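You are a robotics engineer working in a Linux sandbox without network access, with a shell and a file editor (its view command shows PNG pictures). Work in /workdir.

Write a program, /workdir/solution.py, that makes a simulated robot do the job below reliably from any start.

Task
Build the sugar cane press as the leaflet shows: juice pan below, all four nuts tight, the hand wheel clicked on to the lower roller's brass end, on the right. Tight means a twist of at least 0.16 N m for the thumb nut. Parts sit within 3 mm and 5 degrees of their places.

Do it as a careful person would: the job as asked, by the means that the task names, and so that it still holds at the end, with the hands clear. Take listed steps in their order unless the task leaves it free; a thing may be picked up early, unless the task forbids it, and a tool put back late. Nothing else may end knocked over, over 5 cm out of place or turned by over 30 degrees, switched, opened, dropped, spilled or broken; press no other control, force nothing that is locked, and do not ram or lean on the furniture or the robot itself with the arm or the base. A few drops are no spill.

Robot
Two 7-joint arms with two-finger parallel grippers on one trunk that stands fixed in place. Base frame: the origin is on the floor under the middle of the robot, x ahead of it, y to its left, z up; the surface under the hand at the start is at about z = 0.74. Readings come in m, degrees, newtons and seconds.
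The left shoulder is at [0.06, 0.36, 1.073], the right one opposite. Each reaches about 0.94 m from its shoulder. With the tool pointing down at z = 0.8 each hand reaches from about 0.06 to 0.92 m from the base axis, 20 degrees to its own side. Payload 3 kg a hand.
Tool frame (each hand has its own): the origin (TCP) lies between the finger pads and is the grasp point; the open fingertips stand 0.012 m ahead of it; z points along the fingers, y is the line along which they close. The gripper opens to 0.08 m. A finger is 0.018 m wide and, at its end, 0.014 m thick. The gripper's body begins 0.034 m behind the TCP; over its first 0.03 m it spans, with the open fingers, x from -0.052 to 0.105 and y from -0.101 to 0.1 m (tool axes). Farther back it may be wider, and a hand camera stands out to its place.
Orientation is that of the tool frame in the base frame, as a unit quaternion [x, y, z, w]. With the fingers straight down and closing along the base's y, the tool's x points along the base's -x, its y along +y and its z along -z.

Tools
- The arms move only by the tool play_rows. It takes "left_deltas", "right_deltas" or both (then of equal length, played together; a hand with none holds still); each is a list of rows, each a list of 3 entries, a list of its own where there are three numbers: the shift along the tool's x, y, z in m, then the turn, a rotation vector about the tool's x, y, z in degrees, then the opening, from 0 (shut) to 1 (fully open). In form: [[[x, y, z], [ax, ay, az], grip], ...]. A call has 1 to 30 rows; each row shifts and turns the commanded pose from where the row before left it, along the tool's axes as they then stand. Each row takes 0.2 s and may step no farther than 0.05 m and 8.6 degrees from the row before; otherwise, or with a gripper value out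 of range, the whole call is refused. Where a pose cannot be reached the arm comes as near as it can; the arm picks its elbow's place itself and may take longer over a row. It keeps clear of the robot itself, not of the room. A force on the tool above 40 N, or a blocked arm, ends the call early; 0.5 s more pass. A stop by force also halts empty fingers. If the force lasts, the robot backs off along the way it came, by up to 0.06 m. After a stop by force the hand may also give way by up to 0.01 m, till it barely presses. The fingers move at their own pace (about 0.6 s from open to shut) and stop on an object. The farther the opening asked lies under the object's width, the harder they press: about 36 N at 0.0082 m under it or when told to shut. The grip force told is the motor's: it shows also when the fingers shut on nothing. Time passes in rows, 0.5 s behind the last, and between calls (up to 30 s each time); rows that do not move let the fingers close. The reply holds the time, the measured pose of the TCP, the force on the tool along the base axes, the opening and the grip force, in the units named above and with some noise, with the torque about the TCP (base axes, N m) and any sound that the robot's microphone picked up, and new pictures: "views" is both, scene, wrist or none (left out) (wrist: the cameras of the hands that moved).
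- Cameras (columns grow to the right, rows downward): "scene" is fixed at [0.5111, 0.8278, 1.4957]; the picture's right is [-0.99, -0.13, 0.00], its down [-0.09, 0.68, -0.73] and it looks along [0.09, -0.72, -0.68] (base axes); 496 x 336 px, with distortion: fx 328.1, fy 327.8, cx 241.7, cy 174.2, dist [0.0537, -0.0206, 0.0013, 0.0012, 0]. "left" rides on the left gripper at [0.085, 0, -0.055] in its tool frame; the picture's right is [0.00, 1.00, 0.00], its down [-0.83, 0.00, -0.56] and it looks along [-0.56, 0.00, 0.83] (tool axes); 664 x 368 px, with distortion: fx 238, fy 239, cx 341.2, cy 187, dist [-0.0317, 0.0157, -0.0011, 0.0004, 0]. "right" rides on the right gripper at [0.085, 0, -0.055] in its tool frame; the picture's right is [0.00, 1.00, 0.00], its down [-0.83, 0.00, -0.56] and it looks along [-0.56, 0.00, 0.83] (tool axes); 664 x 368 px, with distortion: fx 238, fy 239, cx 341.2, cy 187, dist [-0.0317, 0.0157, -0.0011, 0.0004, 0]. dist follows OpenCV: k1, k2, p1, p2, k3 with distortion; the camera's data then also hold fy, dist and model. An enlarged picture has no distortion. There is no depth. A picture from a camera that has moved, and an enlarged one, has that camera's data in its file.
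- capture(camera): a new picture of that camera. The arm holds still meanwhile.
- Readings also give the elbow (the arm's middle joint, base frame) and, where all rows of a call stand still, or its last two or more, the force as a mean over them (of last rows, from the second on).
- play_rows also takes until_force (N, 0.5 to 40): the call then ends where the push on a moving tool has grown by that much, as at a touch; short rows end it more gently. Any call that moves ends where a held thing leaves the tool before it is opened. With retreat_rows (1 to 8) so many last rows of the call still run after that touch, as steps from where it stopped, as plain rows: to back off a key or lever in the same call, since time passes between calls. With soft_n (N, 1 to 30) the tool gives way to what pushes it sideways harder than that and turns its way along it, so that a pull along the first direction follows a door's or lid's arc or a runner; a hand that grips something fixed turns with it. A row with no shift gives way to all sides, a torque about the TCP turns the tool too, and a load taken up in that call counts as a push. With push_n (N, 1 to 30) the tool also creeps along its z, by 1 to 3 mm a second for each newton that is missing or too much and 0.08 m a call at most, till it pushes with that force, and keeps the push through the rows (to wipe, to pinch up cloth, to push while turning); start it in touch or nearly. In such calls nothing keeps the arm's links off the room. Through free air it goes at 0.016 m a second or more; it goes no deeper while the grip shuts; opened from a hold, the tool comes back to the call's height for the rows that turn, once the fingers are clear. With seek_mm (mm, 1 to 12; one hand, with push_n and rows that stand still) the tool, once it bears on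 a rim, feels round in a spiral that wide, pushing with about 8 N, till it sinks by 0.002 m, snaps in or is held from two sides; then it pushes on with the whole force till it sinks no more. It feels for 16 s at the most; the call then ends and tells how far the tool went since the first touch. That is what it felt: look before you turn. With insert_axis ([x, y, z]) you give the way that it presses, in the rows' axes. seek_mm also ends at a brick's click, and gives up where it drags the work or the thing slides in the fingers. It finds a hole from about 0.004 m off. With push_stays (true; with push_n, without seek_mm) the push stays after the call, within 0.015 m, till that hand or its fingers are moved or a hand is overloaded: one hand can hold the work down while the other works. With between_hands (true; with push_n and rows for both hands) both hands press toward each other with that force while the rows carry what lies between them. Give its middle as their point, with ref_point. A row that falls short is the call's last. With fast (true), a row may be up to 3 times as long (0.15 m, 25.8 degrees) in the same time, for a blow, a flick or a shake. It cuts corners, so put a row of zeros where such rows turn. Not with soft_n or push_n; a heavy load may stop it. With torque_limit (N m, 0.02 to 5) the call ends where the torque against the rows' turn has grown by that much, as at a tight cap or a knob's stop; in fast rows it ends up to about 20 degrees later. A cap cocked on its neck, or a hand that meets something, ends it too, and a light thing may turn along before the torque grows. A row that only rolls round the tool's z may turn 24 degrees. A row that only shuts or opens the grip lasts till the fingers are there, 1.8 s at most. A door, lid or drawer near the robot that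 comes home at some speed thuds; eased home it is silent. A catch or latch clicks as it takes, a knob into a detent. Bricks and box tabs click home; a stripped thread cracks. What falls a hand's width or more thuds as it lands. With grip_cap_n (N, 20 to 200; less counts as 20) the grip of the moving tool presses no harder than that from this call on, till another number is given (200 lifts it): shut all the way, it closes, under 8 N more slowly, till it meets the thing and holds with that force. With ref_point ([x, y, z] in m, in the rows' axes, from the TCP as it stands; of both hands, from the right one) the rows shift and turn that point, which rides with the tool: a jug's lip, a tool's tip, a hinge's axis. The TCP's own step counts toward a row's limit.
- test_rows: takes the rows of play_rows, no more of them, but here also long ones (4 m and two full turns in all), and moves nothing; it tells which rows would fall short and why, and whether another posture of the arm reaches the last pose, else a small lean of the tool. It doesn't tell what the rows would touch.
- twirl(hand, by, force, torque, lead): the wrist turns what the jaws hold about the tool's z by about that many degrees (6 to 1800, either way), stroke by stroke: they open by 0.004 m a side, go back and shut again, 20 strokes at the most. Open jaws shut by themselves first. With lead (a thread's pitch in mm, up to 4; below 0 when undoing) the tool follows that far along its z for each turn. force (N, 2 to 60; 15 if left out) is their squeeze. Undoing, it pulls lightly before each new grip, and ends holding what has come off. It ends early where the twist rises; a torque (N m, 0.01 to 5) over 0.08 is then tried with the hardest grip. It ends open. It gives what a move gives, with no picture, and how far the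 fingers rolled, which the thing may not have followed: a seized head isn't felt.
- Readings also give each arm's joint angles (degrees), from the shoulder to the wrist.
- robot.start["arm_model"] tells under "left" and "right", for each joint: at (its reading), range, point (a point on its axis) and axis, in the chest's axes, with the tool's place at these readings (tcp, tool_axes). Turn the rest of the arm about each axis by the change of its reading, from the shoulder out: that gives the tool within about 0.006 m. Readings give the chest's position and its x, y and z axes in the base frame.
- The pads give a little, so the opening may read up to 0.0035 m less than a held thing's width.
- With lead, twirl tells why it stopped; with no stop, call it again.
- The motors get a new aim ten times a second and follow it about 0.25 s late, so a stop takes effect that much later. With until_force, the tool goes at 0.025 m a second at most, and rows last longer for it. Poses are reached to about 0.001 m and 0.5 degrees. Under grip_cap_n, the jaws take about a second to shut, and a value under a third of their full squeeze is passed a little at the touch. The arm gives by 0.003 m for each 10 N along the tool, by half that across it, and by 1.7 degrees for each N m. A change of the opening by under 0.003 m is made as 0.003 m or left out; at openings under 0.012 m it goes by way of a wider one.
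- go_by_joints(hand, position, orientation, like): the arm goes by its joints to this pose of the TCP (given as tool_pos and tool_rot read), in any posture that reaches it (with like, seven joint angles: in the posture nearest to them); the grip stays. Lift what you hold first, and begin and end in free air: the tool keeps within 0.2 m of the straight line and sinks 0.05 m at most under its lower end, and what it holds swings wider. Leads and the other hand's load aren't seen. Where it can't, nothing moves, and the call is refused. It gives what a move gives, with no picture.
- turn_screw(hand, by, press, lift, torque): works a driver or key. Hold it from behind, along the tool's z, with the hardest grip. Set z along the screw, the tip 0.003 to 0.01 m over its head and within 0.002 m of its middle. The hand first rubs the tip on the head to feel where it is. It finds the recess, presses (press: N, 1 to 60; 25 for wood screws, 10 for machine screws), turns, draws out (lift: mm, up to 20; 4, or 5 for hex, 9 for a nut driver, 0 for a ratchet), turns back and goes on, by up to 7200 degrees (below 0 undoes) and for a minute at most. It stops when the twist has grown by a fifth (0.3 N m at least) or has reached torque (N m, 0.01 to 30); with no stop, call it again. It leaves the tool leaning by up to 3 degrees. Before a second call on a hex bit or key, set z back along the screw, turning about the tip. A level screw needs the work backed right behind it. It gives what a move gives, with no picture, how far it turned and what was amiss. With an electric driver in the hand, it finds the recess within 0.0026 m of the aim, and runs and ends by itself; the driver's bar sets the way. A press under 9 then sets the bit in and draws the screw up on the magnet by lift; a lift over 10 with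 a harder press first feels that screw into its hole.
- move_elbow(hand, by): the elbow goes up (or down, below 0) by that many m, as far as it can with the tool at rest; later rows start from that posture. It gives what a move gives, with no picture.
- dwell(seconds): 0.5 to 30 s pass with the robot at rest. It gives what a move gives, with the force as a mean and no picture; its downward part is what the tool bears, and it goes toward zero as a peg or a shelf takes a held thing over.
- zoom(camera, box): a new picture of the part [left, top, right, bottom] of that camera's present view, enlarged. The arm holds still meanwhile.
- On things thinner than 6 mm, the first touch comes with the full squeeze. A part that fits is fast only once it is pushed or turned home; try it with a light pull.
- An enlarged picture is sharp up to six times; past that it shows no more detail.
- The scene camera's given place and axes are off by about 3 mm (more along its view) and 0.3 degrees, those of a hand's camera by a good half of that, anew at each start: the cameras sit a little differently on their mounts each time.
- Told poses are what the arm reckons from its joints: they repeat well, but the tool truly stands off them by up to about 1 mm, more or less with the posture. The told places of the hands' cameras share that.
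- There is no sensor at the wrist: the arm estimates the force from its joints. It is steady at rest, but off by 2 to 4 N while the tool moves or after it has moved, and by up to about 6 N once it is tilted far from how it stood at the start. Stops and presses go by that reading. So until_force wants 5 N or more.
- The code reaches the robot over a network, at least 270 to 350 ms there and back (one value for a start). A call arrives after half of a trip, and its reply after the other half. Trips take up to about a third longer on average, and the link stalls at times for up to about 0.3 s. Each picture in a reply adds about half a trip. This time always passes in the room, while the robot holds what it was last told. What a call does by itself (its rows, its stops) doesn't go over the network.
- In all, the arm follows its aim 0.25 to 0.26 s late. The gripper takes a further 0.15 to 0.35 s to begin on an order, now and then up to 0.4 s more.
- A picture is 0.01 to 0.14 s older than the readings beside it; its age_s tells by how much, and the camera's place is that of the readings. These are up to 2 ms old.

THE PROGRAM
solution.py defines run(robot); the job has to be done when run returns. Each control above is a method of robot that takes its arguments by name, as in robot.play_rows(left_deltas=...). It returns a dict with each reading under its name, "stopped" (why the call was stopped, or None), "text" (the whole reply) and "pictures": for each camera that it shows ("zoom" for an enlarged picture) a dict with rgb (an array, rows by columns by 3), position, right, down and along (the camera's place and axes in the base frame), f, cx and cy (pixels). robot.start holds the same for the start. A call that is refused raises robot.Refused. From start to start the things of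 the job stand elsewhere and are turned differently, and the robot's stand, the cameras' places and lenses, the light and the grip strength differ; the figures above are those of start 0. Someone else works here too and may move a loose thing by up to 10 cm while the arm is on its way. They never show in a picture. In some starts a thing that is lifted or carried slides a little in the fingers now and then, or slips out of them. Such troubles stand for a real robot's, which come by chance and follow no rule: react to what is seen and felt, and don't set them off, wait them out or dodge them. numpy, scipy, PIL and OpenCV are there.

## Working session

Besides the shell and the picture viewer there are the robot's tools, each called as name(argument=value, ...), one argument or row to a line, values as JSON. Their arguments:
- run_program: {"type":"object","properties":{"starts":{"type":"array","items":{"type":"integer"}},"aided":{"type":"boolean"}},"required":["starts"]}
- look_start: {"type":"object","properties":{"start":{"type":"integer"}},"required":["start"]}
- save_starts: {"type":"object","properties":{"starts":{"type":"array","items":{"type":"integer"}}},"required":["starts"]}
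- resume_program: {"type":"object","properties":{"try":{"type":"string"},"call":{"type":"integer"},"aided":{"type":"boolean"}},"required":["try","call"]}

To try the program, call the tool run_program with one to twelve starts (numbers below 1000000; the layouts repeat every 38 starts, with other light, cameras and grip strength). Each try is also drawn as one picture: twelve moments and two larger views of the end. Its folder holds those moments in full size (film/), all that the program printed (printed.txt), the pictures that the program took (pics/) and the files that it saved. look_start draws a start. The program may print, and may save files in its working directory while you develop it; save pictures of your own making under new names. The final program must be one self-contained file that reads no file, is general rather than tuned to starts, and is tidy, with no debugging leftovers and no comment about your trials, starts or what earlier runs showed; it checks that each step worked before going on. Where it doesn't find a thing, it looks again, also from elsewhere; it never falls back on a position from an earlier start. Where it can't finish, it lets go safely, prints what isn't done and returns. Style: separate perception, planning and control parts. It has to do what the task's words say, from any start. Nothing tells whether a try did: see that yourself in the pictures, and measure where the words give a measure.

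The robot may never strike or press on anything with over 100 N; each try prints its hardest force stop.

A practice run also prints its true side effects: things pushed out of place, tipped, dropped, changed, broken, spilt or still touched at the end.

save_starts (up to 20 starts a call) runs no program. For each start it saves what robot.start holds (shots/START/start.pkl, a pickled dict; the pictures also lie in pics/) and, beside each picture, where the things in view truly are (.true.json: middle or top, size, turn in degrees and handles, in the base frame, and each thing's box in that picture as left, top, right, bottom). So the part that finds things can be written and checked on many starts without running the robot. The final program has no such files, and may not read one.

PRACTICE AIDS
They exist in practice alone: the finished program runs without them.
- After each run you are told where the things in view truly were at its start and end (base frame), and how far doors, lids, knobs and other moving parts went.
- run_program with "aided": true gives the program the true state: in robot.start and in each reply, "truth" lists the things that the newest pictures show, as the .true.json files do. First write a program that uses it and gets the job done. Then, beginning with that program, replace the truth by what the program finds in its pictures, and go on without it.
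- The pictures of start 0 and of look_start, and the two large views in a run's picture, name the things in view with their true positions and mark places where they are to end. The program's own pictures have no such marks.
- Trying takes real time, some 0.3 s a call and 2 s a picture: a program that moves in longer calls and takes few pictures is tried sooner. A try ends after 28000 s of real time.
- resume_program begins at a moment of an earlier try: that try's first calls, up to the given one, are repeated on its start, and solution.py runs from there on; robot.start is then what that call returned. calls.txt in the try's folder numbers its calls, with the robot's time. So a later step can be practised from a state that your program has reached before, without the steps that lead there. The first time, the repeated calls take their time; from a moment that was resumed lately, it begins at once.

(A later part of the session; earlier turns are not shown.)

run_program(
  starts=[320,321,322,323,324,325,326,327,328,329,330,331],
  aided=true,
)

```text
start 320: the program ran to its end; ended at 289 s after 133 calls; force stops 0; side effects: none; picture: runs/041_start320/film.png
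truly, at the start (base frame, m): juice pan middle [0.821, -0.096, 0.755], turned 160.0 degrees; bottom bearing middle [0.548, 0.267, 0.751], turned -125.0 degrees; bottom bearing middle [0.49, 0.432, 0.751], turned -80.0 degrees; spacer bearing middle [0.503, 0.358, 0.765], turned 79.0 degrees; spacer bearing middle [0.573, 0.501, 0.765], turned -94.0 degrees; clamp bearing middle [0.461, 0.15, 0.756], turned -97.0 degrees; clamp bearing middle [0.471, 0.088, 0.756], turned 95.0 degrees; drive roller middle [0.639, 0.363, 0.77], turned -176.0 degrees; plain roller middle [0.718, 0.382, 0.77], turned -176.0 degrees; thumb nut middle [0.554, 0.002, 0.748], turned -26.0 degrees; thumb nut middle [0.468, -0.038, 0.748], turned 165.0 degrees; thumb nut middle [0.588, -0.139, 0.748], turned -89.0 degrees; thumb nut middle [0.61, -0.203, 0.748], turned -31.0 degrees; hand wheel middle [0.671, -0.069, 0.805], turned 93.0 degrees; wheel holder middle [0.671, -0.066, 0.757], turned -87.0 degrees
truly, at the end (base frame, m): juice pan middle [0.656, 0.141, 0.767], turned 90.0 degrees; bottom bearing middle [0.656, 0.078, 0.821], turned -89.0 degrees; bottom bearing middle [0.657, 0.202, 0.821], turned -90.0 degrees; spacer bearing middle [0.503, 0.358, 0.765], turned 79.0 degrees; spacer bearing middle [0.573, 0.501, 0.765], turned -94.0 degrees; clamp bearing middle [0.461, 0.15, 0.756], turned -97.0 degrees; clamp bearing middle [0.471, 0.088, 0.756], turned 95.0 degrees; drive roller middle [0.639, 0.363, 0.77], turned -176.0 degrees; plain roller middle [0.718, 0.382, 0.77], turned -176.0 degrees; thumb nut middle [0.554, 0.002, 0.748], turned -26.0 degrees; thumb nut middle [0.468, -0.038, 0.748], turned 165.0 degrees; thumb nut middle [0.588, -0.139, 0.748], turned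 -89.0 degrees; thumb nut middle [0.61, -0.203, 0.748], turned -31.0 degrees; hand wheel middle [0.671, -0.069, 0.805], turned 93.0 degrees; clay lid middle [0.472, 0.86, 0.757], turned -90.0 degrees; clay lid middle [0.562, 0.79, 0.757], turned -90.0 degrees
Trouble: dropped on purpose.
133 left over []

start 321: the program ran to its end; ended at 231 s after 117 calls; force stops 0; side effects: none; picture: runs/041_start321/film.png
truly, at the start (base frame, m): juice pan middle [0.673, -0.373, 0.755], turned 177.0 degrees; bottom bearing middle [0.701, 0.321, 0.751], turned 92.0 degrees; bottom bearing middle [0.455, 0.248, 0.751], turned -65.0 degrees; spacer bearing middle [0.649, 0.415, 0.765], turned -55.0 degrees; spacer bearing middle [0.785, 0.092, 0.765], turned 136.0 degrees; clamp bearing middle [0.717, -0.142, 0.756], turned -43.0 degrees; clamp bearing middle [0.524, -0.06, 0.756], turned 117.0 degrees; drive roller middle [0.574, 0.185, 0.77], turned 170.0 degrees; plain roller middle [0.655, 0.185, 0.77], turned 170.0 degrees; thumb nut middle [0.4, -0.173, 0.748], turned -93.0 degrees; thumb nut middle [0.528, -0.133, 0.748], turned 160.0 degrees; thumb nut middle [0.48, -0.254, 0.748], turned -71.0 degrees; thumb nut middle [0.571, -0.377, 0.748], turned 24.0 degrees; hand wheel middle [0.599, -0.225, 0.805], turned 108.0 degrees; wheel holder middle [0.598, -0.221, 0.757], turned -72.0 degrees; roller rest middle [0.613, 0.192, 0.748], turned -100.0 degrees
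truly, at the end (base frame, m): juice pan middle [0.657, -0.01, 0.767], turned 90.0 degrees; bottom bearing middle [0.656, 0.052, 0.821], turned 91.0 degrees; bottom bearing middle [0.657, -0.073, 0.825], turned -90.0 degrees; spacer bearing middle [0.649, 0.415, 0.765], turned -55.0 degrees; spacer bearing middle [0.785, 0.092, 0.765], turned 136.0 degrees; clamp bearing middle [0.717, -0.142, 0.756], turned -43.0 degrees; clamp bearing middle [0.524, -0.06, 0.756], turned 117.0 degrees; drive roller middle [0.574, 0.185, 0.77], turned 170.0 degrees; plain roller middle [0.655, 0.185, 0.77], turned 170.0 degrees; thumb nut middle [0.4, -0.173, 0.748], turned -93.0 degrees; thumb nut middle [0.528, -0.133, 0.748], turned 160.0 degrees; thumb nut middle [0.48, -0.254, 0.748], turned -71.0 degrees; thumb nut middle [0.571, -0.377, 0.748], turned 24.0 degrees; hand wheel middle [0.599, -0.225, 0.805], turned 108.0 degrees; clay lid middle [0.472, 0.71, 0.757], turned -90.0 degrees; clay lid middle [0.472, 0.8, 0.757], turned -90.0 degrees
Trouble: dropped on purpose.
117 left over []

start 322: the program ran to its end; ended at 237 s after 121 calls; force stops 0; side effects: none; picture: runs/041_start322/film.png
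truly, at the start (base frame, m): juice pan middle [0.749, -0.406, 0.755], turned -3.0 degrees; bottom bearing middle [0.661, 0.205, 0.751], turned 89.0 degrees; bottom bearing middle [0.747, 0.377, 0.751], turned 47.0 degrees; spacer bearing middle [0.578, 0.274, 0.765], turned -105.0 degrees; spacer bearing middle [0.587, 0.122, 0.765], turned -91.0 degrees; clamp bearing middle [0.601, -0.107, 0.756], turned 111.0 degrees; clamp bearing middle [0.574, -0.014, 0.756], turned -74.0 degrees; drive roller middle [0.791, 0.205, 0.77], turned -162.0 degrees; plain roller middle [0.863, 0.243, 0.77], turned -162.0 degrees; thumb nut middle [0.623, -0.185, 0.748], turned -129.0 degrees; thumb nut middle [0.551, -0.194, 0.748], turned 118.0 degrees; thumb nut middle [0.645, -0.245, 0.748], turned 159.0 degrees; thumb nut middle [0.566, -0.268, 0.748], turned -116.0 degrees; hand wheel middle [0.767, -0.269, 0.805], turned 90.0 degrees; roller rest middle [0.823, 0.23, 0.748], turned -72.0 degrees
truly, at the end (base frame, m): juice pan middle [0.757, -0.061, 0.767], turned -90.0 degrees; bottom bearing middle [0.757, -0.123, 0.821], turned -90.0 degrees; bottom bearing middle [0.757, 0.002, 0.821], turned 90.0 degrees; spacer bearing middle [0.578, 0.274, 0.765], turned -105.0 degrees; spacer bearing middle [0.587, 0.122, 0.765], turned -91.0 degrees; clamp bearing middle [0.601, -0.107, 0.756], turned 111.0 degrees; clamp bearing middle [0.574, -0.014, 0.756], turned -74.0 degrees; drive roller middle [0.791, 0.205, 0.77], turned -162.0 degrees; plain roller middle [0.863, 0.243, 0.77], turned -162.0 degrees; thumb nut middle [0.623, -0.185, 0.748], turned -129.0 degrees; thumb nut middle [0.551, -0.194, 0.748], turned 118.0 degrees; thumb nut middle [0.645, -0.245, 0.748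], turned 159.0 degrees; thumb nut middle [0.566, -0.268, 0.748], turned -116.0 degrees; hand wheel middle [0.767, -0.269, 0.805], turned 90.0 degrees; clay lid middle [0.572, 0.66, 0.757], turned -90.0 degrees; clay lid middle [0.572, 0.75, 0.757], turned -90.0 degrees
Trouble: dropped on purpose.
121 left over []

start 323: the program ran to its end; ended at 216 s after 110 calls; force stops 0; side effects: none; picture: runs/041_start323/film.png
truly, at the start (base frame, m): juice pan middle [0.642, -0.374, 0.755], turned -115.0 degrees; bottom bearing middle [0.383, 0.349, 0.751], turned -2.0 degrees; bottom bearing middle [0.369, 0.237, 0.751], turned -24.0 degrees; spacer bearing middle [0.604, 0.147, 0.765], turned 81.0 degrees; spacer bearing middle [0.444, 0.331, 0.765], turned 27.0 degrees; clamp bearing middle [0.437, 0.13, 0.756], turned -178.0 degrees; clamp bearing middle [0.632, -0.16, 0.756], turned 5.0 degrees; drive roller middle [0.569, 0.269, 0.77], turned 179.0 degrees; plain roller middle [0.649, 0.281, 0.77], turned 179.0 degrees; thumb nut middle [0.36, 0.048, 0.748], turned 26.0 degrees; thumb nut middle [0.338, -0.08, 0.748], turned -143.0 degrees; thumb nut middle [0.485, -0.241, 0.748], turned -57.0 degrees; thumb nut middle [0.419, -0.368, 0.748], turned 70.0 degrees; hand wheel middle [0.456, -0.163, 0.805], turned 81.0 degrees; wheel holder middle [0.457, -0.159, 0.757], turned -99.0 degrees
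truly, at the end (base frame, m): juice pan middle [0.556, -0.01, 0.767], turned -90.0 degrees; bottom bearing middle [0.556, 0.052, 0.821], turned -90.0 degrees; bottom bearing middle [0.557, -0.072, 0.821], turned -90.0 degrees; spacer bearing middle [0.604, 0.147, 0.765], turned 81.0 degrees; spacer bearing middle [0.444, 0.331, 0.765], turned 27.0 degrees; clamp bearing middle [0.437, 0.13, 0.756], turned -178.0 degrees; clamp bearing middle [0.632, -0.16, 0.756], turned 5.0 degrees; drive roller middle [0.569, 0.269, 0.77], turned 179.0 degrees; plain roller middle [0.649, 0.281, 0.77], turned 179.0 degrees; thumb nut middle [0.36, 0.048, 0.748], turned 26.0 degrees; thumb nut middle [0.338, -0.08, 0.748], turned -143.0 degrees; thumb nut middle [0.485, -0.241, 0.748], turned -57.0 degrees; thumb nut middle [0.419, -0.368, 0.748], turned 70.0 degrees; hand wheel middle [0.456, -0.163, 0.805], turned 81.0 degrees; clay lid middle [0.372, 0.71, 0.757], turned -90.0 degrees; clay lid middle [0.462, 0.64, 0.757], turned -90.0 degrees
Trouble: dropped on purpose.
110 left over []

start 324: the program ran to its end; ended at 322 s after 159 calls; force stops 0; side effects: none; picture: runs/041_start324/film.png
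truly, at the start (base frame, m): juice pan middle [0.814, -0.41, 0.755], turned -84.0 degrees; bottom bearing middle [0.606, 0.176, 0.751], turned 179.0 degrees; bottom bearing middle [0.82, 0.078, 0.751], turned 108.0 degrees; spacer bearing middle [0.488, 0.212, 0.765], turned -175.0 degrees; spacer bearing middle [0.585, 0.099, 0.765], turned -82.0 degrees; clamp bearing middle [0.552, 0.308, 0.756], turned -131.0 degrees; clamp bearing middle [0.524, -0.031, 0.756], turned 22.0 degrees; drive roller middle [0.715, 0.203, 0.77], turned -180.0 degrees; plain roller middle [0.795, 0.216, 0.77], turned -180.0 degrees; thumb nut middle [0.587, -0.207, 0.748], turned -128.0 degrees; thumb nut middle [0.723, -0.199, 0.748], turned 141.0 degrees; thumb nut middle [0.602, -0.341, 0.748], turned 154.0 degrees; thumb nut middle [0.54, -0.283, 0.748], turned 63.0 degrees; hand wheel middle [0.707, -0.29, 0.805], turned 112.0 degrees; roller rest middle [0.753, 0.216, 0.748], turned -90.0 degrees; wheel holder middle [0.706, -0.286, 0.757], turned -68.0 degrees
truly, at the end (base frame, m): juice pan middle [0.707, -0.061, 0.767], turned -90.0 degrees; bottom bearing middle [0.707, -0.122, 0.821], turned -90.0 degrees; bottom bearing middle [0.707, 0.003, 0.821], turned 90.0 degrees; spacer bearing middle [0.488, 0.212, 0.765], turned -175.0 degrees; spacer bearing middle [0.585, 0.099, 0.765], turned -82.0 degrees; clamp bearing middle [0.552, 0.308, 0.756], turned -131.0 degrees; clamp bearing middle [0.524, -0.031, 0.756], turned 22.0 degrees; drive roller middle [0.715, 0.203, 0.77], turned -180.0 degrees; plain roller middle [0.795, 0.216, 0.77], turned -180.0 degrees; thumb nut middle [0.587, -0.207, 0.748], turned -128.0 degrees; thumb nut middle [0.723, -0.199, 0.748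], turned 141.0 degrees; thumb nut middle [0.602, -0.341, 0.748], turned 154.0 degrees; thumb nut middle [0.54, -0.283, 0.748], turned 63.0 degrees; hand wheel middle [0.707, -0.29, 0.805], turned 112.0 degrees; clay lid middle [0.522, 0.66, 0.757], turned -90.0 degrees; clay lid middle [0.522, 0.75, 0.757], turned -90.0 degrees
Trouble: dropped on purpose.
159 left over []

start 325: the program ran to its end; ended at 196 s after 105 calls; force stops 0; side effects: none; picture: runs/041_start325/film.png
truly, at the start (base frame, m): juice pan middle [0.625, -0.252, 0.755], turned 60.0 degrees; bottom bearing middle [0.554, 0.533, 0.751], turned -132.0 degrees; bottom bearing middle [0.486, 0.375, 0.751], turned 132.0 degrees; spacer bearing middle [0.495, 0.272, 0.765], turned 14.0 degrees; spacer bearing middle [0.438, 0.098, 0.765], turned -175.0 degrees; clamp bearing middle [0.499, -0.031, 0.756], turned 82.0 degrees; clamp bearing middle [0.769, 0.235, 0.756], turned 22.0 degrees; drive roller middle [0.632, 0.364, 0.77], turned -176.0 degrees; plain roller middle [0.711, 0.384, 0.77], turned -176.0 degrees; thumb nut middle [0.705, -0.01, 0.748], turned -167.0 degrees; thumb nut middle [0.59, -0.063, 0.748], turned 71.0 degrees; thumb nut middle [0.566, -0.131, 0.748], turned 98.0 degrees; thumb nut middle [0.474, -0.199, 0.748], turned 102.0 degrees; hand wheel middle [0.696, -0.104, 0.805], turned 107.0 degrees; wheel holder middle [0.695, -0.1, 0.757], turned -73.0 degrees; roller rest middle [0.669, 0.38, 0.748], turned -85.0 degrees
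truly, at the end (base frame, m): juice pan middle [0.657, 0.14, 0.767], turned 90.0 degrees; bottom bearing middle [0.656, 0.202, 0.821], turned 89.0 degrees; bottom bearing middle [0.657, 0.078, 0.821], turned 90.0 degrees; spacer bearing middle [0.495, 0.272, 0.765], turned 14.0 degrees; spacer bearing middle [0.438, 0.098, 0.765], turned -175.0 degrees; clamp bearing middle [0.499, -0.031, 0.756], turned 82.0 degrees; clamp bearing middle [0.769, 0.235, 0.756], turned 22.0 degrees; drive roller middle [0.632, 0.364, 0.77], turned -176.0 degrees; plain roller middle [0.711, 0.384, 0.77], turned -176.0 degrees; thumb nut middle [0.705, -0.01, 0.748], turned -167.0 degrees; thumb nut middle [0.59, -0.063, 0.748], turned 71.0 degrees; thumb nut middle [0.566, -0.131, 0.748], turned 98.0 degrees; thumb nut middle [0.474, -0.199, 0.748], turned 102.0 degrees; hand wheel middle [0.696, -0.104, 0.805], turned 107.0 degrees; clay lid middle [0.472, 0.86, 0.757], turned -90.0 degrees; clay lid middle [0.562, 0.79, 0.757], turned -90.0 degrees
Trouble: dropped on purpose.
105 left over []

start 326: the program ran to its end; ended at 270 s after 134 calls; force stops 0; side effects: none; picture: runs/041_start326/film.png
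truly, at the start (base frame, m): juice pan middle [0.813, -0.256, 0.755], turned 106.0 degrees; bottom bearing middle [0.746, 0.212, 0.751], turned 91.0 degrees; bottom bearing middle [0.523, 0.275, 0.751], turned 108.0 degrees; spacer bearing middle [0.536, 0.383, 0.765], turned 0.0 degrees; spacer bearing middle [0.464, 0.114, 0.765], turned -100.0 degrees; clamp bearing middle [0.466, 0.047, 0.756], turned 96.0 degrees; clamp bearing middle [0.666, -0.048, 0.756], turned 92.0 degrees; drive roller middle [0.635, 0.292, 0.77], turned -163.0 degrees; plain roller middle [0.708, 0.327, 0.77], turned -163.0 degrees; thumb nut middle [0.538, -0.039, 0.748], turned -55.0 degrees; thumb nut middle [0.424, -0.015, 0.748], turned 23.0 degrees; thumb nut middle [0.496, -0.15, 0.748], turned 102.0 degrees; thumb nut middle [0.516, -0.223, 0.748], turned -153.0 degrees; hand wheel middle [0.644, -0.125, 0.805], turned 77.0 degrees; roller rest middle [0.668, 0.315, 0.748], turned -73.0 degrees; wheel holder middle [0.645, -0.121, 0.757], turned -103.0 degrees
truly, at the end (base frame, m): juice pan middle [0.657, 0.09, 0.767], turned 90.0 degrees; bottom bearing middle [0.657, 0.152, 0.821], turned 91.0 degrees; bottom bearing middle [0.657, 0.029, 0.821], turned 90.0 degrees; spacer bearing middle [0.536, 0.383, 0.765], turned 0.0 degrees; spacer bearing middle [0.464, 0.114, 0.765], turned -100.0 degrees; clamp bearing middle [0.466, 0.047, 0.756], turned 96.0 degrees; clamp bearing middle [0.666, -0.048, 0.756], turned 92.0 degrees; drive roller middle [0.635, 0.292, 0.77], turned -163.0 degrees; plain roller middle [0.708, 0.327, 0.77], turned -163.0 degrees; thumb nut middle [0.538, -0.039, 0.748], turned -55.0 degrees; thumb nut middle [0.424, -0.015, 0.748], turned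 23.0 degrees; thumb nut middle [0.496, -0.15, 0.748], turned 102.0 degrees; thumb nut middle [0.516, -0.223, 0.748], turned -153.0 degrees; hand wheel middle [0.644, -0.125, 0.805], turned 77.0 degrees; clay lid middle [0.472, 0.81, 0.757], turned -90.0 degrees; clay lid middle [0.562, 0.74, 0.757], turned -90.0 degrees
Trouble: dropped on purpose.
134 left over []

start 327: the program ran to its end; ended at 328 s after 153 calls; force stops 0; side effects: none; picture: runs/041_start327/film.png
truly, at the start (base frame, m): juice pan middle [0.576, -0.236, 0.755], turned -15.0 degrees; bottom bearing middle [0.71, 0.433, 0.751], turned -125.0 degrees; bottom bearing middle [0.445, 0.341, 0.751], turned -96.0 degrees; spacer bearing middle [0.422, 0.41, 0.765], turned 106.0 degrees; spacer bearing middle [0.671, 0.268, 0.765], turned 179.0 degrees; clamp bearing middle [0.412, 0.151, 0.756], turned -118.0 degrees; clamp bearing middle [0.526, -0.014, 0.756], turned -118.0 degrees; drive roller middle [0.541, 0.388, 0.77], turned -176.0 degrees; plain roller middle [0.62, 0.406, 0.77], turned -176.0 degrees; thumb nut middle [0.427, 0.074, 0.748], turned 42.0 degrees; thumb nut middle [0.456, -0.132, 0.748], turned 99.0 degrees; thumb nut middle [0.511, -0.092, 0.748], turned -3.0 degrees; thumb nut middle [0.461, -0.25, 0.748], turned 86.0 degrees; hand wheel middle [0.699, -0.058, 0.805], turned 112.0 degrees; wheel holder middle [0.697, -0.054, 0.757], turned -68.0 degrees; roller rest middle [0.578, 0.403, 0.748], turned -86.0 degrees
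truly, at the end (base frame, m): juice pan middle [0.608, 0.139, 0.767], turned -90.0 degrees; bottom bearing middle [0.607, 0.078, 0.821], turned -90.0 degrees; bottom bearing middle [0.608, 0.202, 0.821], turned -90.0 degrees; spacer bearing middle [0.422, 0.41, 0.765], turned 106.0 degrees; spacer bearing middle [0.671, 0.268, 0.765], turned 179.0 degrees; clamp bearing middle [0.412, 0.151, 0.756], turned -118.0 degrees; clamp bearing middle [0.526, -0.014, 0.756], turned -118.0 degrees; drive roller middle [0.541, 0.388, 0.77], turned -176.0 degrees; plain roller middle [0.62, 0.406, 0.77], turned -176.0 degrees; thumb nut middle [0.427, 0.074, 0.748], turned 42.0 degrees; thumb nut middle [0.456, -0.132, 0.748], turned 99.0 degrees; thumb nut middle [0.511, -0.092, 0.748], turned -3.0 degrees; thumb nut middle [0.461, -0.25, 0.748], turned 86.0 degrees; hand wheel middle [0.699, -0.058, 0.805], turned 112.0 degrees; clay lid middle [0.512, 0.79, 0.757], turned -90.0 degrees; clay lid middle [0.422, 0.86, 0.757], turned -90.0 degrees
Trouble: dropped on purpose.
153 left over []

start 328: the program ran to its end; ended at 313 s after 159 calls; force stops 0; side effects: none; picture: runs/041_start328/film.png
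truly, at the start (base frame, m): juice pan middle [0.634, -0.244, 0.755], turned -29.0 degrees; bottom bearing middle [0.572, 0.557, 0.751], turned 91.0 degrees; bottom bearing middle [0.603, 0.393, 0.751], turned -116.0 degrees; spacer bearing middle [0.586, 0.467, 0.765], turned 75.0 degrees; spacer bearing middle [0.476, 0.174, 0.765], turned -121.0 degrees; clamp bearing middle [0.473, 0.323, 0.756], turned 63.0 degrees; clamp bearing middle [0.604, 0.302, 0.756], turned -102.0 degrees; drive roller middle [0.697, 0.309, 0.77], turned 174.0 degrees; plain roller middle [0.778, 0.313, 0.77], turned 174.0 degrees; thumb nut middle [0.528, 0.087, 0.748], turned 171.0 degrees; thumb nut middle [0.467, 0.045, 0.748], turned 40.0 degrees; thumb nut middle [0.5, -0.022, 0.748], turned 36.0 degrees; thumb nut middle [0.45, -0.127, 0.748], turned 125.0 degrees; hand wheel middle [0.602, -0.091, 0.805], turned 80.0 degrees; wheel holder middle [0.602, -0.088, 0.757], turned -100.0 degrees
truly, at the end (base frame, m): juice pan middle [0.657, 0.139, 0.767], turned 89.0 degrees; bottom bearing middle [0.657, 0.202, 0.821], turned -89.0 degrees; bottom bearing middle [0.657, 0.078, 0.821], turned 91.0 degrees; spacer bearing middle [0.586, 0.467, 0.765], turned 75.0 degrees; spacer bearing middle [0.476, 0.174, 0.765], turned -121.0 degrees; clamp bearing middle [0.473, 0.323, 0.756], turned 63.0 degrees; clamp bearing middle [0.604, 0.302, 0.756], turned -102.0 degrees; drive roller middle [0.697, 0.309, 0.77], turned 174.0 degrees; plain roller middle [0.778, 0.313, 0.77], turned 174.0 degrees; thumb nut middle [0.528, 0.087, 0.748], turned 171.0 degrees; thumb nut middle [0.467, 0.045, 0.748], turned 40.0 degrees; thumb nut middle [0.5, -0.022, 0.748], turned 36.0 degrees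; thumb nut middle [0.45, -0.127, 0.748], turned 125.0 degrees; hand wheel middle [0.602, -0.091, 0.805], turned 80.0 degrees; clay lid middle [0.472, 0.86, 0.757], turned -90.0 degrees; clay lid middle [0.562, 0.79, 0.757], turned -90.0 degrees
Trouble: dropped on purpose.
159 left over []

start 329: the program ran to its end; ended at 192 s after 100 calls; force stops 0; side effects: none; picture: runs/041_start329/film.png
truly, at the start (base frame, m): juice pan middle [0.757, -0.417, 0.755], turned -88.0 degrees; bottom bearing middle [0.565, 0.247, 0.751], turned -47.0 degrees; bottom bearing middle [0.591, 0.152, 0.751], turned 111.0 degrees; spacer bearing middle [0.652, 0.347, 0.765], turned 96.0 degrees; spacer bearing middle [0.575, 0.085, 0.765], turned -90.0 degrees; clamp bearing middle [0.636, -0.243, 0.756], turned 169.0 degrees; clamp bearing middle [0.598, 0.001, 0.756], turned -55.0 degrees; drive roller middle [0.747, 0.22, 0.77], turned -170.0 degrees; plain roller middle [0.823, 0.246, 0.77], turned -170.0 degrees; thumb nut middle [0.62, -0.142, 0.748], turned 61.0 degrees; thumb nut middle [0.542, -0.235, 0.748], turned -109.0 degrees; thumb nut middle [0.571, -0.326, 0.748], turned 176.0 degrees; thumb nut middle [0.616, -0.398, 0.748], turned -95.0 degrees; hand wheel middle [0.753, -0.29, 0.805], turned 59.0 degrees; roller rest middle [0.782, 0.239, 0.748], turned -80.0 degrees
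truly, at the end (base frame, m): juice pan middle [0.756, -0.061, 0.767], turned -90.0 degrees; bottom bearing middle [0.757, -0.122, 0.821], turned -90.0 degrees; bottom bearing middle [0.757, 0.002, 0.821], turned -91.0 degrees; spacer bearing middle [0.652, 0.347, 0.765], turned 96.0 degrees; spacer bearing middle [0.575, 0.085, 0.765], turned -90.0 degrees; clamp bearing middle [0.636, -0.243, 0.756], turned 169.0 degrees; clamp bearing middle [0.598, 0.001, 0.756], turned -55.0 degrees; drive roller middle [0.747, 0.22, 0.77], turned -170.0 degrees; plain roller middle [0.823, 0.246, 0.77], turned -170.0 degrees; thumb nut middle [0.62, -0.142, 0.748], turned 61.0 degrees; thumb nut middle [0.542, -0.235, 0.748], turned -109.0 degrees; thumb nut middle [0.571, -0.326, 0.748], turned 176.0 degrees; thumb nut middle [0.616, -0.398, 0.748], turned -95.0 degrees; hand wheel middle [0.753, -0.29, 0.805], turned 59.0 degrees; clay lid middle [0.572, 0.66, 0.757], turned -90.0 degrees; clay lid middle [0.572, 0.75, 0.757], turned -90.0 degrees
Trouble: dropped on purpose.
100 left over []

start 330: the program ran to its end; ended at 319 s after 160 calls; force stops 0; side effects: none; picture: runs/041_start330/film.png
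truly, at the start (base frame, m): juice pan middle [0.603, -0.282, 0.755], turned -66.0 degrees; bottom bearing middle [0.597, 0.226, 0.751], turned 89.0 degrees; bottom bearing middle [0.465, 0.191, 0.751], turned 119.0 degrees; spacer bearing middle [0.521, 0.078, 0.765], turned 23.0 degrees; spacer bearing middle [0.504, 0.458, 0.765], turned 147.0 degrees; clamp bearing middle [0.775, 0.176, 0.756], turned 9.0 degrees; clamp bearing middle [0.448, 0.065, 0.756], turned -22.0 degrees; drive roller middle [0.646, 0.368, 0.77], turned 174.0 degrees; plain roller middle [0.727, 0.373, 0.77], turned 174.0 degrees; thumb nut middle [0.483, -0.015, 0.748], turned 114.0 degrees; thumb nut middle [0.677, -0.125, 0.748], turned 168.0 degrees; thumb nut middle [0.451, -0.085, 0.748], turned -104.0 degrees; thumb nut middle [0.437, -0.176, 0.748], turned 104.0 degrees; hand wheel middle [0.78, -0.108, 0.805], turned 104.0 degrees; roller rest middle [0.685, 0.377, 0.748], turned -96.0 degrees; leaflet middle [0.958, 0.139, 0.873], turned -89.0 degrees
truly, at the end (base frame, m): juice pan middle [0.658, 0.089, 0.767], turned 90.0 degrees; bottom bearing middle [0.656, 0.028, 0.821], turned 89.0 degrees; bottom bearing middle [0.657, 0.152, 0.821], turned 91.0 degrees; spacer bearing middle [0.521, 0.078, 0.765], turned 23.0 degrees; spacer bearing middle [0.504, 0.458, 0.765], turned 147.0 degrees; clamp bearing middle [0.775, 0.176, 0.756], turned 9.0 degrees; clamp bearing middle [0.448, 0.065, 0.756], turned -22.0 degrees; drive roller middle [0.646, 0.368, 0.77], turned 174.0 degrees; plain roller middle [0.727, 0.373, 0.77], turned 174.0 degrees; thumb nut middle [0.483, -0.015, 0.748], turned 114.0 degrees; thumb nut middle [0.677, -0.125, 0.748], turned 168.0 degrees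; thumb nut middle [0.451, -0.085, 0.748], turned -104.0 degrees; thumb nut middle [0.437, -0.176, 0.748], turned 104.0 degrees; hand wheel middle [0.78, -0.108, 0.805], turned 104.0 degrees; clay lid middle [0.472, 0.81, 0.757], turned -90.0 degrees; clay lid middle [0.562, 0.74, 0.757], turned -90.0 degrees
Trouble: dropped on purpose.
160 left over []

start 331: the program ran to its end; ended at 202 s after 111 calls; force stops 0; side effects: none; picture: runs/041_start331/film.png
truly, at the start (base frame, m): juice pan middle [0.66, -0.413, 0.755], turned 115.0 degrees; bottom bearing middle [0.464, 0.271, 0.751], turned 127.0 degrees; bottom bearing middle [0.501, 0.363, 0.751], turned -12.0 degrees; spacer bearing middle [0.546, -0.263, 0.765], turned -157.0 degrees; spacer bearing middle [0.55, 0.11, 0.765], turned -116.0 degrees; clamp bearing middle [0.571, 0.239, 0.756], turned -118.0 degrees; clamp bearing middle [0.465, 0.157, 0.756], turned -11.0 degrees; drive roller middle [0.664, 0.201, 0.77], turned -178.0 degrees; plain roller middle [0.743, 0.217, 0.77], turned -178.0 degrees; thumb nut middle [0.504, -0.12, 0.748], turned 12.0 degrees; thumb nut middle [0.466, -0.195, 0.748], turned 8.0 degrees; thumb nut middle [0.468, -0.27, 0.748], turned -2.0 degrees; thumb nut middle [0.49, -0.386, 0.748], turned -120.0 degrees; hand wheel middle [0.652, -0.226, 0.805], turned 63.0 degrees; leaflet middle [0.896, -0.151, 0.873], turned -92.0 degrees; wheel holder middle [0.654, -0.222, 0.757], turned -117.0 degrees
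truly, at the end (base frame, m): juice pan middle [0.656, -0.06, 0.767], turned 90.0 degrees; bottom bearing middle [0.657, -0.122, 0.821], turned 89.0 degrees; bottom bearing middle [0.657, 0.002, 0.821], turned -90.0 degrees; spacer bearing middle [0.546, -0.263, 0.765], turned -157.0 degrees; spacer bearing middle [0.55, 0.11, 0.765], turned -116.0 degrees; clamp bearing middle [0.571, 0.239, 0.756], turned -118.0 degrees; clamp bearing middle [0.465, 0.157, 0.756], turned -11.0 degrees; drive roller middle [0.664, 0.201, 0.77], turned -178.0 degrees; plain roller middle [0.743, 0.217, 0.77], turned -178.0 degrees; thumb nut middle [0.504, -0.12, 0.748], turned 12.0 degrees; thumb nut middle [0.466, -0.195, 0.748], turned 8.0 degrees; thumb nut middle [0.468, -0.27, 0.748], turned -2.0 degrees; thumb nut middle [0.49, -0.386, 0.748], turned -120.0 degrees; hand wheel middle [0.652, -0.226, 0.805], turned 63.0 degrees; clay lid middle [0.472, 0.66, 0.757], turned -90.0 degrees; clay lid middle [0.472, 0.75, 0.757], turned -90.0 degrees
Trouble: the bottom bearing slipped.
111 left over []
```

```bash
cd /workdir && for s in 320 321 322 323 324 325 326 327 328 329 330 331; do echo == $s; grep -hE "DROPPED|# [0-9]+ pan " runs/041_start$s/log.txt | cut -c1-190; done; tail -32 runs/041_start321/log.txt | cut -c1-260
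```

```text
== 320
# 56 DROPPED [([0.656, 0.141, 0.767], 90.0, 0)] frame [0.6573 0.1398 0.74  ]
# 62 pan [-0.6  1.1  0. ]mm [ 0.    0.   -0.23]deg [0.6561 0.1407 0.767 ] true [([0.656, 0.141, 0.767], 90.0, 0)] seat [0.6567 0.1395 0.767 ]
== 321
# 57 DROPPED [([0.688, -0.011, 0.771], 90.0, 3)] frame [ 0.6559 -0.0098  0.74  ]
# 63 pan [31.  -0.3  4. ]mm [-0.01 -3.   -0.51]deg [ 0.6868 -0.0103  0.771 ] true [([0.688, -0.011, 0.771], 90.0, 3)] seat [ 0.6558 -0.0099  0.767 ]
# 71 pan [-1.7 -0.2  0. ]mm [ 0.   0.  -0.6]deg [ 0.6541 -0.0101  0.767 ] true [([0.655, -0.01, 0.767], 90.0, 0)] seat [ 0.6558 -0.0099  0.767 ]
# 79 pan [-0.4 -0.1  0. ]mm [ 0.    0.   -0.02]deg [ 0.6554 -0.01    0.767 ] true [([0.657, -0.01, 0.767], 90.0, 0)] seat [ 0.6558 -0.0099  0.767 ]
== 322
# 52 DROPPED [([0.784, -0.061, 0.771], -90.0, 3)] frame [ 0.7561 -0.0605  0.74  ]
# 56 pan [27.1 -0.2  4. ]mm [ 0.01 -3.    0.27]deg [ 0.7833 -0.0607  0.771 ] true [([0.784, -0.061, 0.771], -90.0, 3)] seat [ 0.7561 -0.0605  0.767 ]
# 64 pan [-0.2 -0.3  0. ]mm [ 0.    0.   -0.21]deg [ 0.756  -0.0609  0.767 ] true [([0.757, -0.061, 0.767], -90.0, 0)] seat [ 0.7561 -0.0605  0.767 ]
== 323
# 57 DROPPED [([0.532, -0.01, 0.771], -90.0, 3)] frame [ 0.5568 -0.0091  0.74  ]
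# 63 pan [-26.6   0.2   4. ]mm [-0.    3.    0.09]deg [ 0.5302 -0.009   0.771 ] true [([0.532, -0.01, 0.771], -90.0, 3)] seat [ 0.5568 -0.0092  0.767 ]
# 71 pan [-0.9  0.   0. ]mm [ 0.    0.   -0.43]deg [ 0.556  -0.0092  0.767 ] true [([0.556, -0.01, 0.767], -90.0, 0)] seat [ 0.5568 -0.0092  0.767 ]
== 324
# 56 DROPPED [([0.686, -0.061, 0.771], -90.0, 3)] frame [ 0.707  -0.0585  0.74  ]
# 60 pan [-22.7  -1.3   4. ]mm [ 0.01  3.   -0.38]deg [ 0.6843 -0.0598  0.771 ] true [([0.686, -0.061, 0.771], -90.0, 3)] seat [ 0.707  -0.0585  0.767 ]
# 68 pan [-0.2 -0.9  0. ]mm [ 0.    0.   -0.08]deg [ 0.7068 -0.0593  0.767 ] true [([0.707, -0.061, 0.767], -90.0, 0)] seat [ 0.707  -0.0585  0.767 ]
== 325
# 57 DROPPED [([0.647, 0.139, 0.771], 90.0, 3)] frame [0.6559 0.141  0.74  ]
# 63 pan [-10.1  -0.8   4. ]mm [ 0.  3. -0.]deg [0.6469 0.1398 0.771 ] true [([0.647, 0.139, 0.771], 90.0, 3)] seat [0.657  0.1406 0.767 ]
# 71 pan [ 0.3 -0.1  0. ]mm [ 0.    0.   -0.38]deg [0.6573 0.1405 0.767 ] true [([0.657, 0.14, 0.767], 90.0, 0)] seat [0.657  0.1406 0.767 ]
== 326
# 57 DROPPED [([0.669, 0.091, 0.771], 90.0, 3)] frame [0.6568 0.0897 0.74  ]
# 63 pan [11.8  1.1  4. ]mm [ 0.   -3.    0.13]deg [0.6695 0.0917 0.771 ] true [([0.669, 0.091, 0.771], 90.0, 3)] seat [0.6576 0.0905 0.767 ]
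# 71 pan [ 0.1 -0.2  0. ]mm [0.   0.   0.15]deg [0.6578 0.0903 0.767 ] true [([0.657, 0.09, 0.767], 90.0, 0)] seat [0.6576 0.0905 0.767 ]
== 327
# 58 DROPPED [([0.586, 0.14, 0.771], -91.0, 3)] frame [0.6073 0.1394 0.74  ]
# 62 pan [-22.2  -0.1   4. ]mm [ 0.03  3.   -0.98]deg [0.585  0.1394 0.771 ] true [([0.586, 0.14, 0.771], -91.0, 3)] seat [0.6073 0.1394 0.767 ]
# 70 pan [ 0.7 -0.2  0. ]mm [ 0.    0.   -0.25]deg [0.608  0.1392 0.767 ] true [([0.608, 0.139, 0.767], -90.0, 0)] seat [0.6073 0.1394 0.767 ]
== 328
# 56 DROPPED [([0.677, 0.137, 0.795], 83.0, 33)] frame [0.6563 0.141  0.74  ]
# 62 pan [22.1 -2.8  4. ]mm [-0.11 -3.   -4.14]deg [0.6784 0.1369 0.771 ] true [([0.677, 0.137, 0.795], 83.0, 33)] seat [0.6563 0.1398 0.767 ]
# 70 pan [-0.6 -2.6  0. ]mm [0.   0.   0.16]deg [0.6558 0.1371 0.767 ] true [([0.656, 0.137, 0.767], 90.0, 0)] seat [0.6563 0.1398 0.767 ]
# 78 pan [ 0.6 -0.8  0. ]mm [ 0.   0.  -0.7]deg [0.6569 0.139  0.767 ] true [([0.657, 0.139, 0.767], 89.0, 0)] seat [0.6563 0.1398 0.767 ]
== 329
# 52 DROPPED [([0.777, -0.059, 0.771], -90.0, 3)] frame [ 0.7569 -0.0609  0.74  ]
# 56 pan [19.3  1.7  4. ]mm [-0.   -3.   -0.14]deg [ 0.7762 -0.0593  0.771 ] true [([0.777, -0.059, 0.771], -90.0, 3)] seat [ 0.7569 -0.0609  0.767 ]
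# 64 pan [-1.1 -0.5  0. ]mm [ 0.    0.   -0.43]deg [ 0.7558 -0.0615  0.767 ] true [([0.756, -0.061, 0.767], -90.0, 0)] seat [ 0.7569 -0.0609  0.767 ]
== 330
# 58 DROPPED [([0.649, 0.089, 0.771], 91.0, 3)] frame [0.6577 0.0905 0.74  ]
# 64 pan [-8.3 -1.4  4. ]mm [-0.01  3.    0.21]deg [0.6492 0.0891 0.771 ] true [([0.649, 0.089, 0.771], 91.0, 3)] seat [0.6575 0.0905 0.767 ]
# 72 pan [ 0.8 -0.8  0. ]mm [ 0.    0.   -0.67]deg [0.6583 0.0897 0.767 ] true [([0.658, 0.089, 0.767], 90.0, 0)] seat [0.6575 0.0905 0.767 ]
== 331
# 58 pan [-1.4 -0.2  0. ]mm [ 0.    0.   -0.06]deg [ 0.6548 -0.0592  0.767 ] true [([0.656, -0.06, 0.767], 90.0, 0)] seat [ 0.6562 -0.059   0.767 ]
# 79 take right bottom bearing [0.4528 0.2487 0.751 ] to SEAT [ 0.6558 -0.0718  0.821 ] 0.7 2.8 cpu 20
81 162.2 play_rows left 18 {} [0.3381, 0.6407, 1.0919] F [0.2, -2.2, 0.2] M [0.37, -0.09, -0.04] w 0.0096 0.1 J [-44.4, -27.6, -0.8, 143.3, -0.1, 64.6, -90.0]  
83 168.3 play_rows right 24 {} [0.4601, 0.251, 0.8319] F [-1.9, -0.1, 1.4] M [0.08, -0.24, 0.03] w 0.032 0.0 J [52.8, 45.4, 5.5, 90.0, -17.4, 36.3, 44.7]  
85 170.2 play_rows right 1 {} [0.4617, 0.2503, 0.8024] F [-0.8, 0.9, 0.8] M [-0.01, -0.28, 0.14] w 0.032 0.2 J [53.0, 48.5, 5.0, 89.4, -18.1, 33.3, 44.8]  
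86 172.9 play_rows right 9 {'until_force': 7.0} [0.4611, 0.2507, 0.7566] F [1.6, 1.4, 3.0] M [-0.23, 0.18, 0.0] w 0.032 0.0 J [53.7, 54.0, 4.0, 86.9, -18.7, 30.2, 45.7]  
87 174.4 play_rows right 1 {} [0.4612, 0.2505, 0.7567] F [2.0, 1.4, 2.9] M [-0.22, 0.21, -0.01] w 0.0196 33.4 J [53.7, 54.0, 3.9, 86.9, -18.7, 30.2, 45.7]  
88 176.1 play_rows right 4 {} [0.461, 0.2501, 0.8316] F [-1.2, 1.3, -0.2] M [-0.18, -0.31, -0.17] w 0.0196 33.3 J [52.7, 45.2, 5.4, 90.5, -17.4, 35.5, 44.2]  
90 180.9 play_rows right 17 {} [0.6628, -0.0726, 0.9613] F [1.0, 1.2, -0.1] M [-0.05, 0.05, -0.01] w 0.0196 33.3 J [28.1, 22.5, -2.0, 107.8, -6.8, 39.3, 31.3]  
# 91 held bottom bearing [-1.5  0.   1.2]mm [-0.09 -0.44  0.  ]deg {'hole': 1.0, 'white': 0.76} 0.0196 true [([-1.1, -0.4, -0.2], -90.0, 0)]
92 182.7 play_rows right 1 {} [0.6621, -0.0727, 0.9624] F [2.0, 0.6, 0.1] M [0.03, 0.14, 0.01] w 0.0196 33.2 J [28.2, 22.2, -2.1, 108.0, -6.9, 39.3, 31.4]  
93 183.8 play_rows right 1 {} [0.6619, -0.0729, 0.9511] F [1.2, -0.1, 2.3] M [0.01, 0.1, 0.02] w 0.0196 32.8 J [28.2, 23.4, -2.1, 107.9, -7.1, 38.8, 31.6]  
94 187.4 play_rows right 13 {'until_force': 7.0} [0.663, -0.0725, 0.8875] F [4.4, 2.0, 2.3] M [-0.04, -0.08, 0.0] w 0.0196 32.9 J [30.2, 29.6, -4.4, 108.8, -6.1, 31.5, 31.6]  
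95 189.3 play_rows right 1 {} [0.6631, -0.0725, 0.8872] F [-0.3, 1.1, 1.8] M [-0.03, -0.07, 0.02] w 0.0266 0.0 J [30.1, 29.7, -4.3, 108.6, -6.0, 31.7, 31.5]  
96 190.7 play_rows right 3 {} [0.6618, -0.0734, 0.9625] F [0.5, 0.5, 0.6] M [0.08, 0.06, 0.03] w 0.0266 0.0 J [30.0, 22.4, -4.0, 107.7, -5.8, 40.0, 30.6]  
# 97 installed True bottom bearing cpu 20 true [([0.657, -0.073, 0.825], -90.0, 5)] [ 0.6558 -0.0718  0.821 ]
# 97 take left bottom bearing [0.6997 0.3209 0.751 ] to SEAT [0.656  0.0522 0.821 ] 1.3 2.8 cpu 21
99 197.1 play_rows right 18 {} [0.339, -0.6407, 1.0912] F [-0.4, 0.2, 1.4] M [0.1, -0.2, 0.03] w 0.0266 0.1 J [0.2, -36.5, -39.9, 142.2, -23.8, 69.4, -69.8]  
101 202.9 play_rows left 18 {} [0.6917, 0.322, 0.8322] F [1.3, -2.9, 1.0] M [0.25, -0.02, 0.02] w 0.0316 0.0 J [-13.5, 40.4, 19.2, 96.6, -13.5, 57.5, -167.5]  
103 205.3 play_rows left 1 {} [0.6928, 0.3214, 0.8025] F [1.5, -1.6, -0.5] M [0.1, 0.17, -0.04] w 0.0316 0.2 J [-12.9, 43.7, 18.6, 95.8, -14.5, 55.1, -167.0]  
104 208.2 play_rows left 10 {'until_force': 7.0} [0.6926, 0.3217, 0.757] F [0.0, -1.9, 1.8] M [0.1, -0.12, 0.06] w 0.0316 0.0 J [-12.1, 49.0, 17.5, 94.1, -16.0, 51.7, -166.4]  
105 209.6 play_rows left 1 {} [0.6926, 0.3217, 0.7573] F [-0.4, -1.8, 1.9] M [0.11, -0.11, 0.05] w 0.0196 33.1 J [-12.1, 48.9, 17.5, 94.1, -16.0, 51.7, -166.4]  
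106 211.2 play_rows left 4 {} [0.6919, 0.3216, 0.8321] F [-1.6, -2.8, -0.7] M [0.21, -0.25, -0.04] w 0.0196 32.7 J [-14.0, 40.6, 19.9, 96.6, -14.0, 57.6, -167.1]  
108 214.3 play_rows left 9 {} [0.6486, 0.0523, 0.9612] F [-0.5, -1.8, 0.6] M [0.24, -0.19, 0.07] w 0.0196 32.8 J [3.7, 36.2, 28.8, 85.9, -11.0, 72.7, -146.5]  
# 109 held bottom bearing [-1.   0.   0.3]mm [-0.04 -0.35  0.02]deg {'hole': 1.0, 'white': 0.93} 0.0196 true [([-0.2, 0.3, -1.1], 90.0, 0)]
110 216.1 play_rows left 1 {} [0.6503, 0.0518, 0.962] F [-1.5, -3.3, -0.4] M [0.35, -0.11, -0.05] w 0.0196 33.5 J [3.9, 36.3, 28.7, 85.6, -11.3, 72.7, -146.3]  
111 217.2 play_rows left 1 {} [0.65, 0.0517, 0.9509] F [0.5, -1.9, 1.8] M [0.21, -0.04, 0.09] w 0.0196 33.5 J [4.0, 37.0, 28.5, 86.2, -11.6, 71.4, -146.2]  
112 220.7 play_rows left 13 {'until_force': 7.0} [0.65, 0.0525, 0.8873] F [-0.7, -2.7, 0.7] M [0.24, 0.03, 0.13] w 0.0196 33.1 J [4.8, 41.5, 27.1, 88.5, -14.1, 64.7, -145.7]  
113 222.7 play_rows left 1 {} [0.65, 0.0526, 0.8874] F [-0.6, -2.7, 1.2] M [0.25, 0.01, 0.13] w 0.0266 0.1 J [4.8, 41.5, 27.1, 88.6, -14.1, 64.7, -145.7]  
114 224.2 play_rows left 3 {} [0.6502, 0.0523, 0.962] F [-1.8, -3.0, -0.9] M [0.39, -0.13, -0.05] w 0.0266 0.0 J [3.7, 36.1, 29.0, 85.9, -12.0, 72.4, -146.4]  
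# 115 installed True bottom bearing cpu 21 true [([0.656, 0.052, 0.821], 91.0, 0)] [0.656  0.0522 0.821 ]
117 230.6 play_rows left 18 {} [0.34, 0.6394, 1.0915] F [-0.1, -2.2, -0.4] M [0.15, -0.03, 0.07] w 0.0266 0.0 J [-41.8, -27.8, -2.9, 143.5, -1.3, 64.2, -88.6]  
# left over []
```

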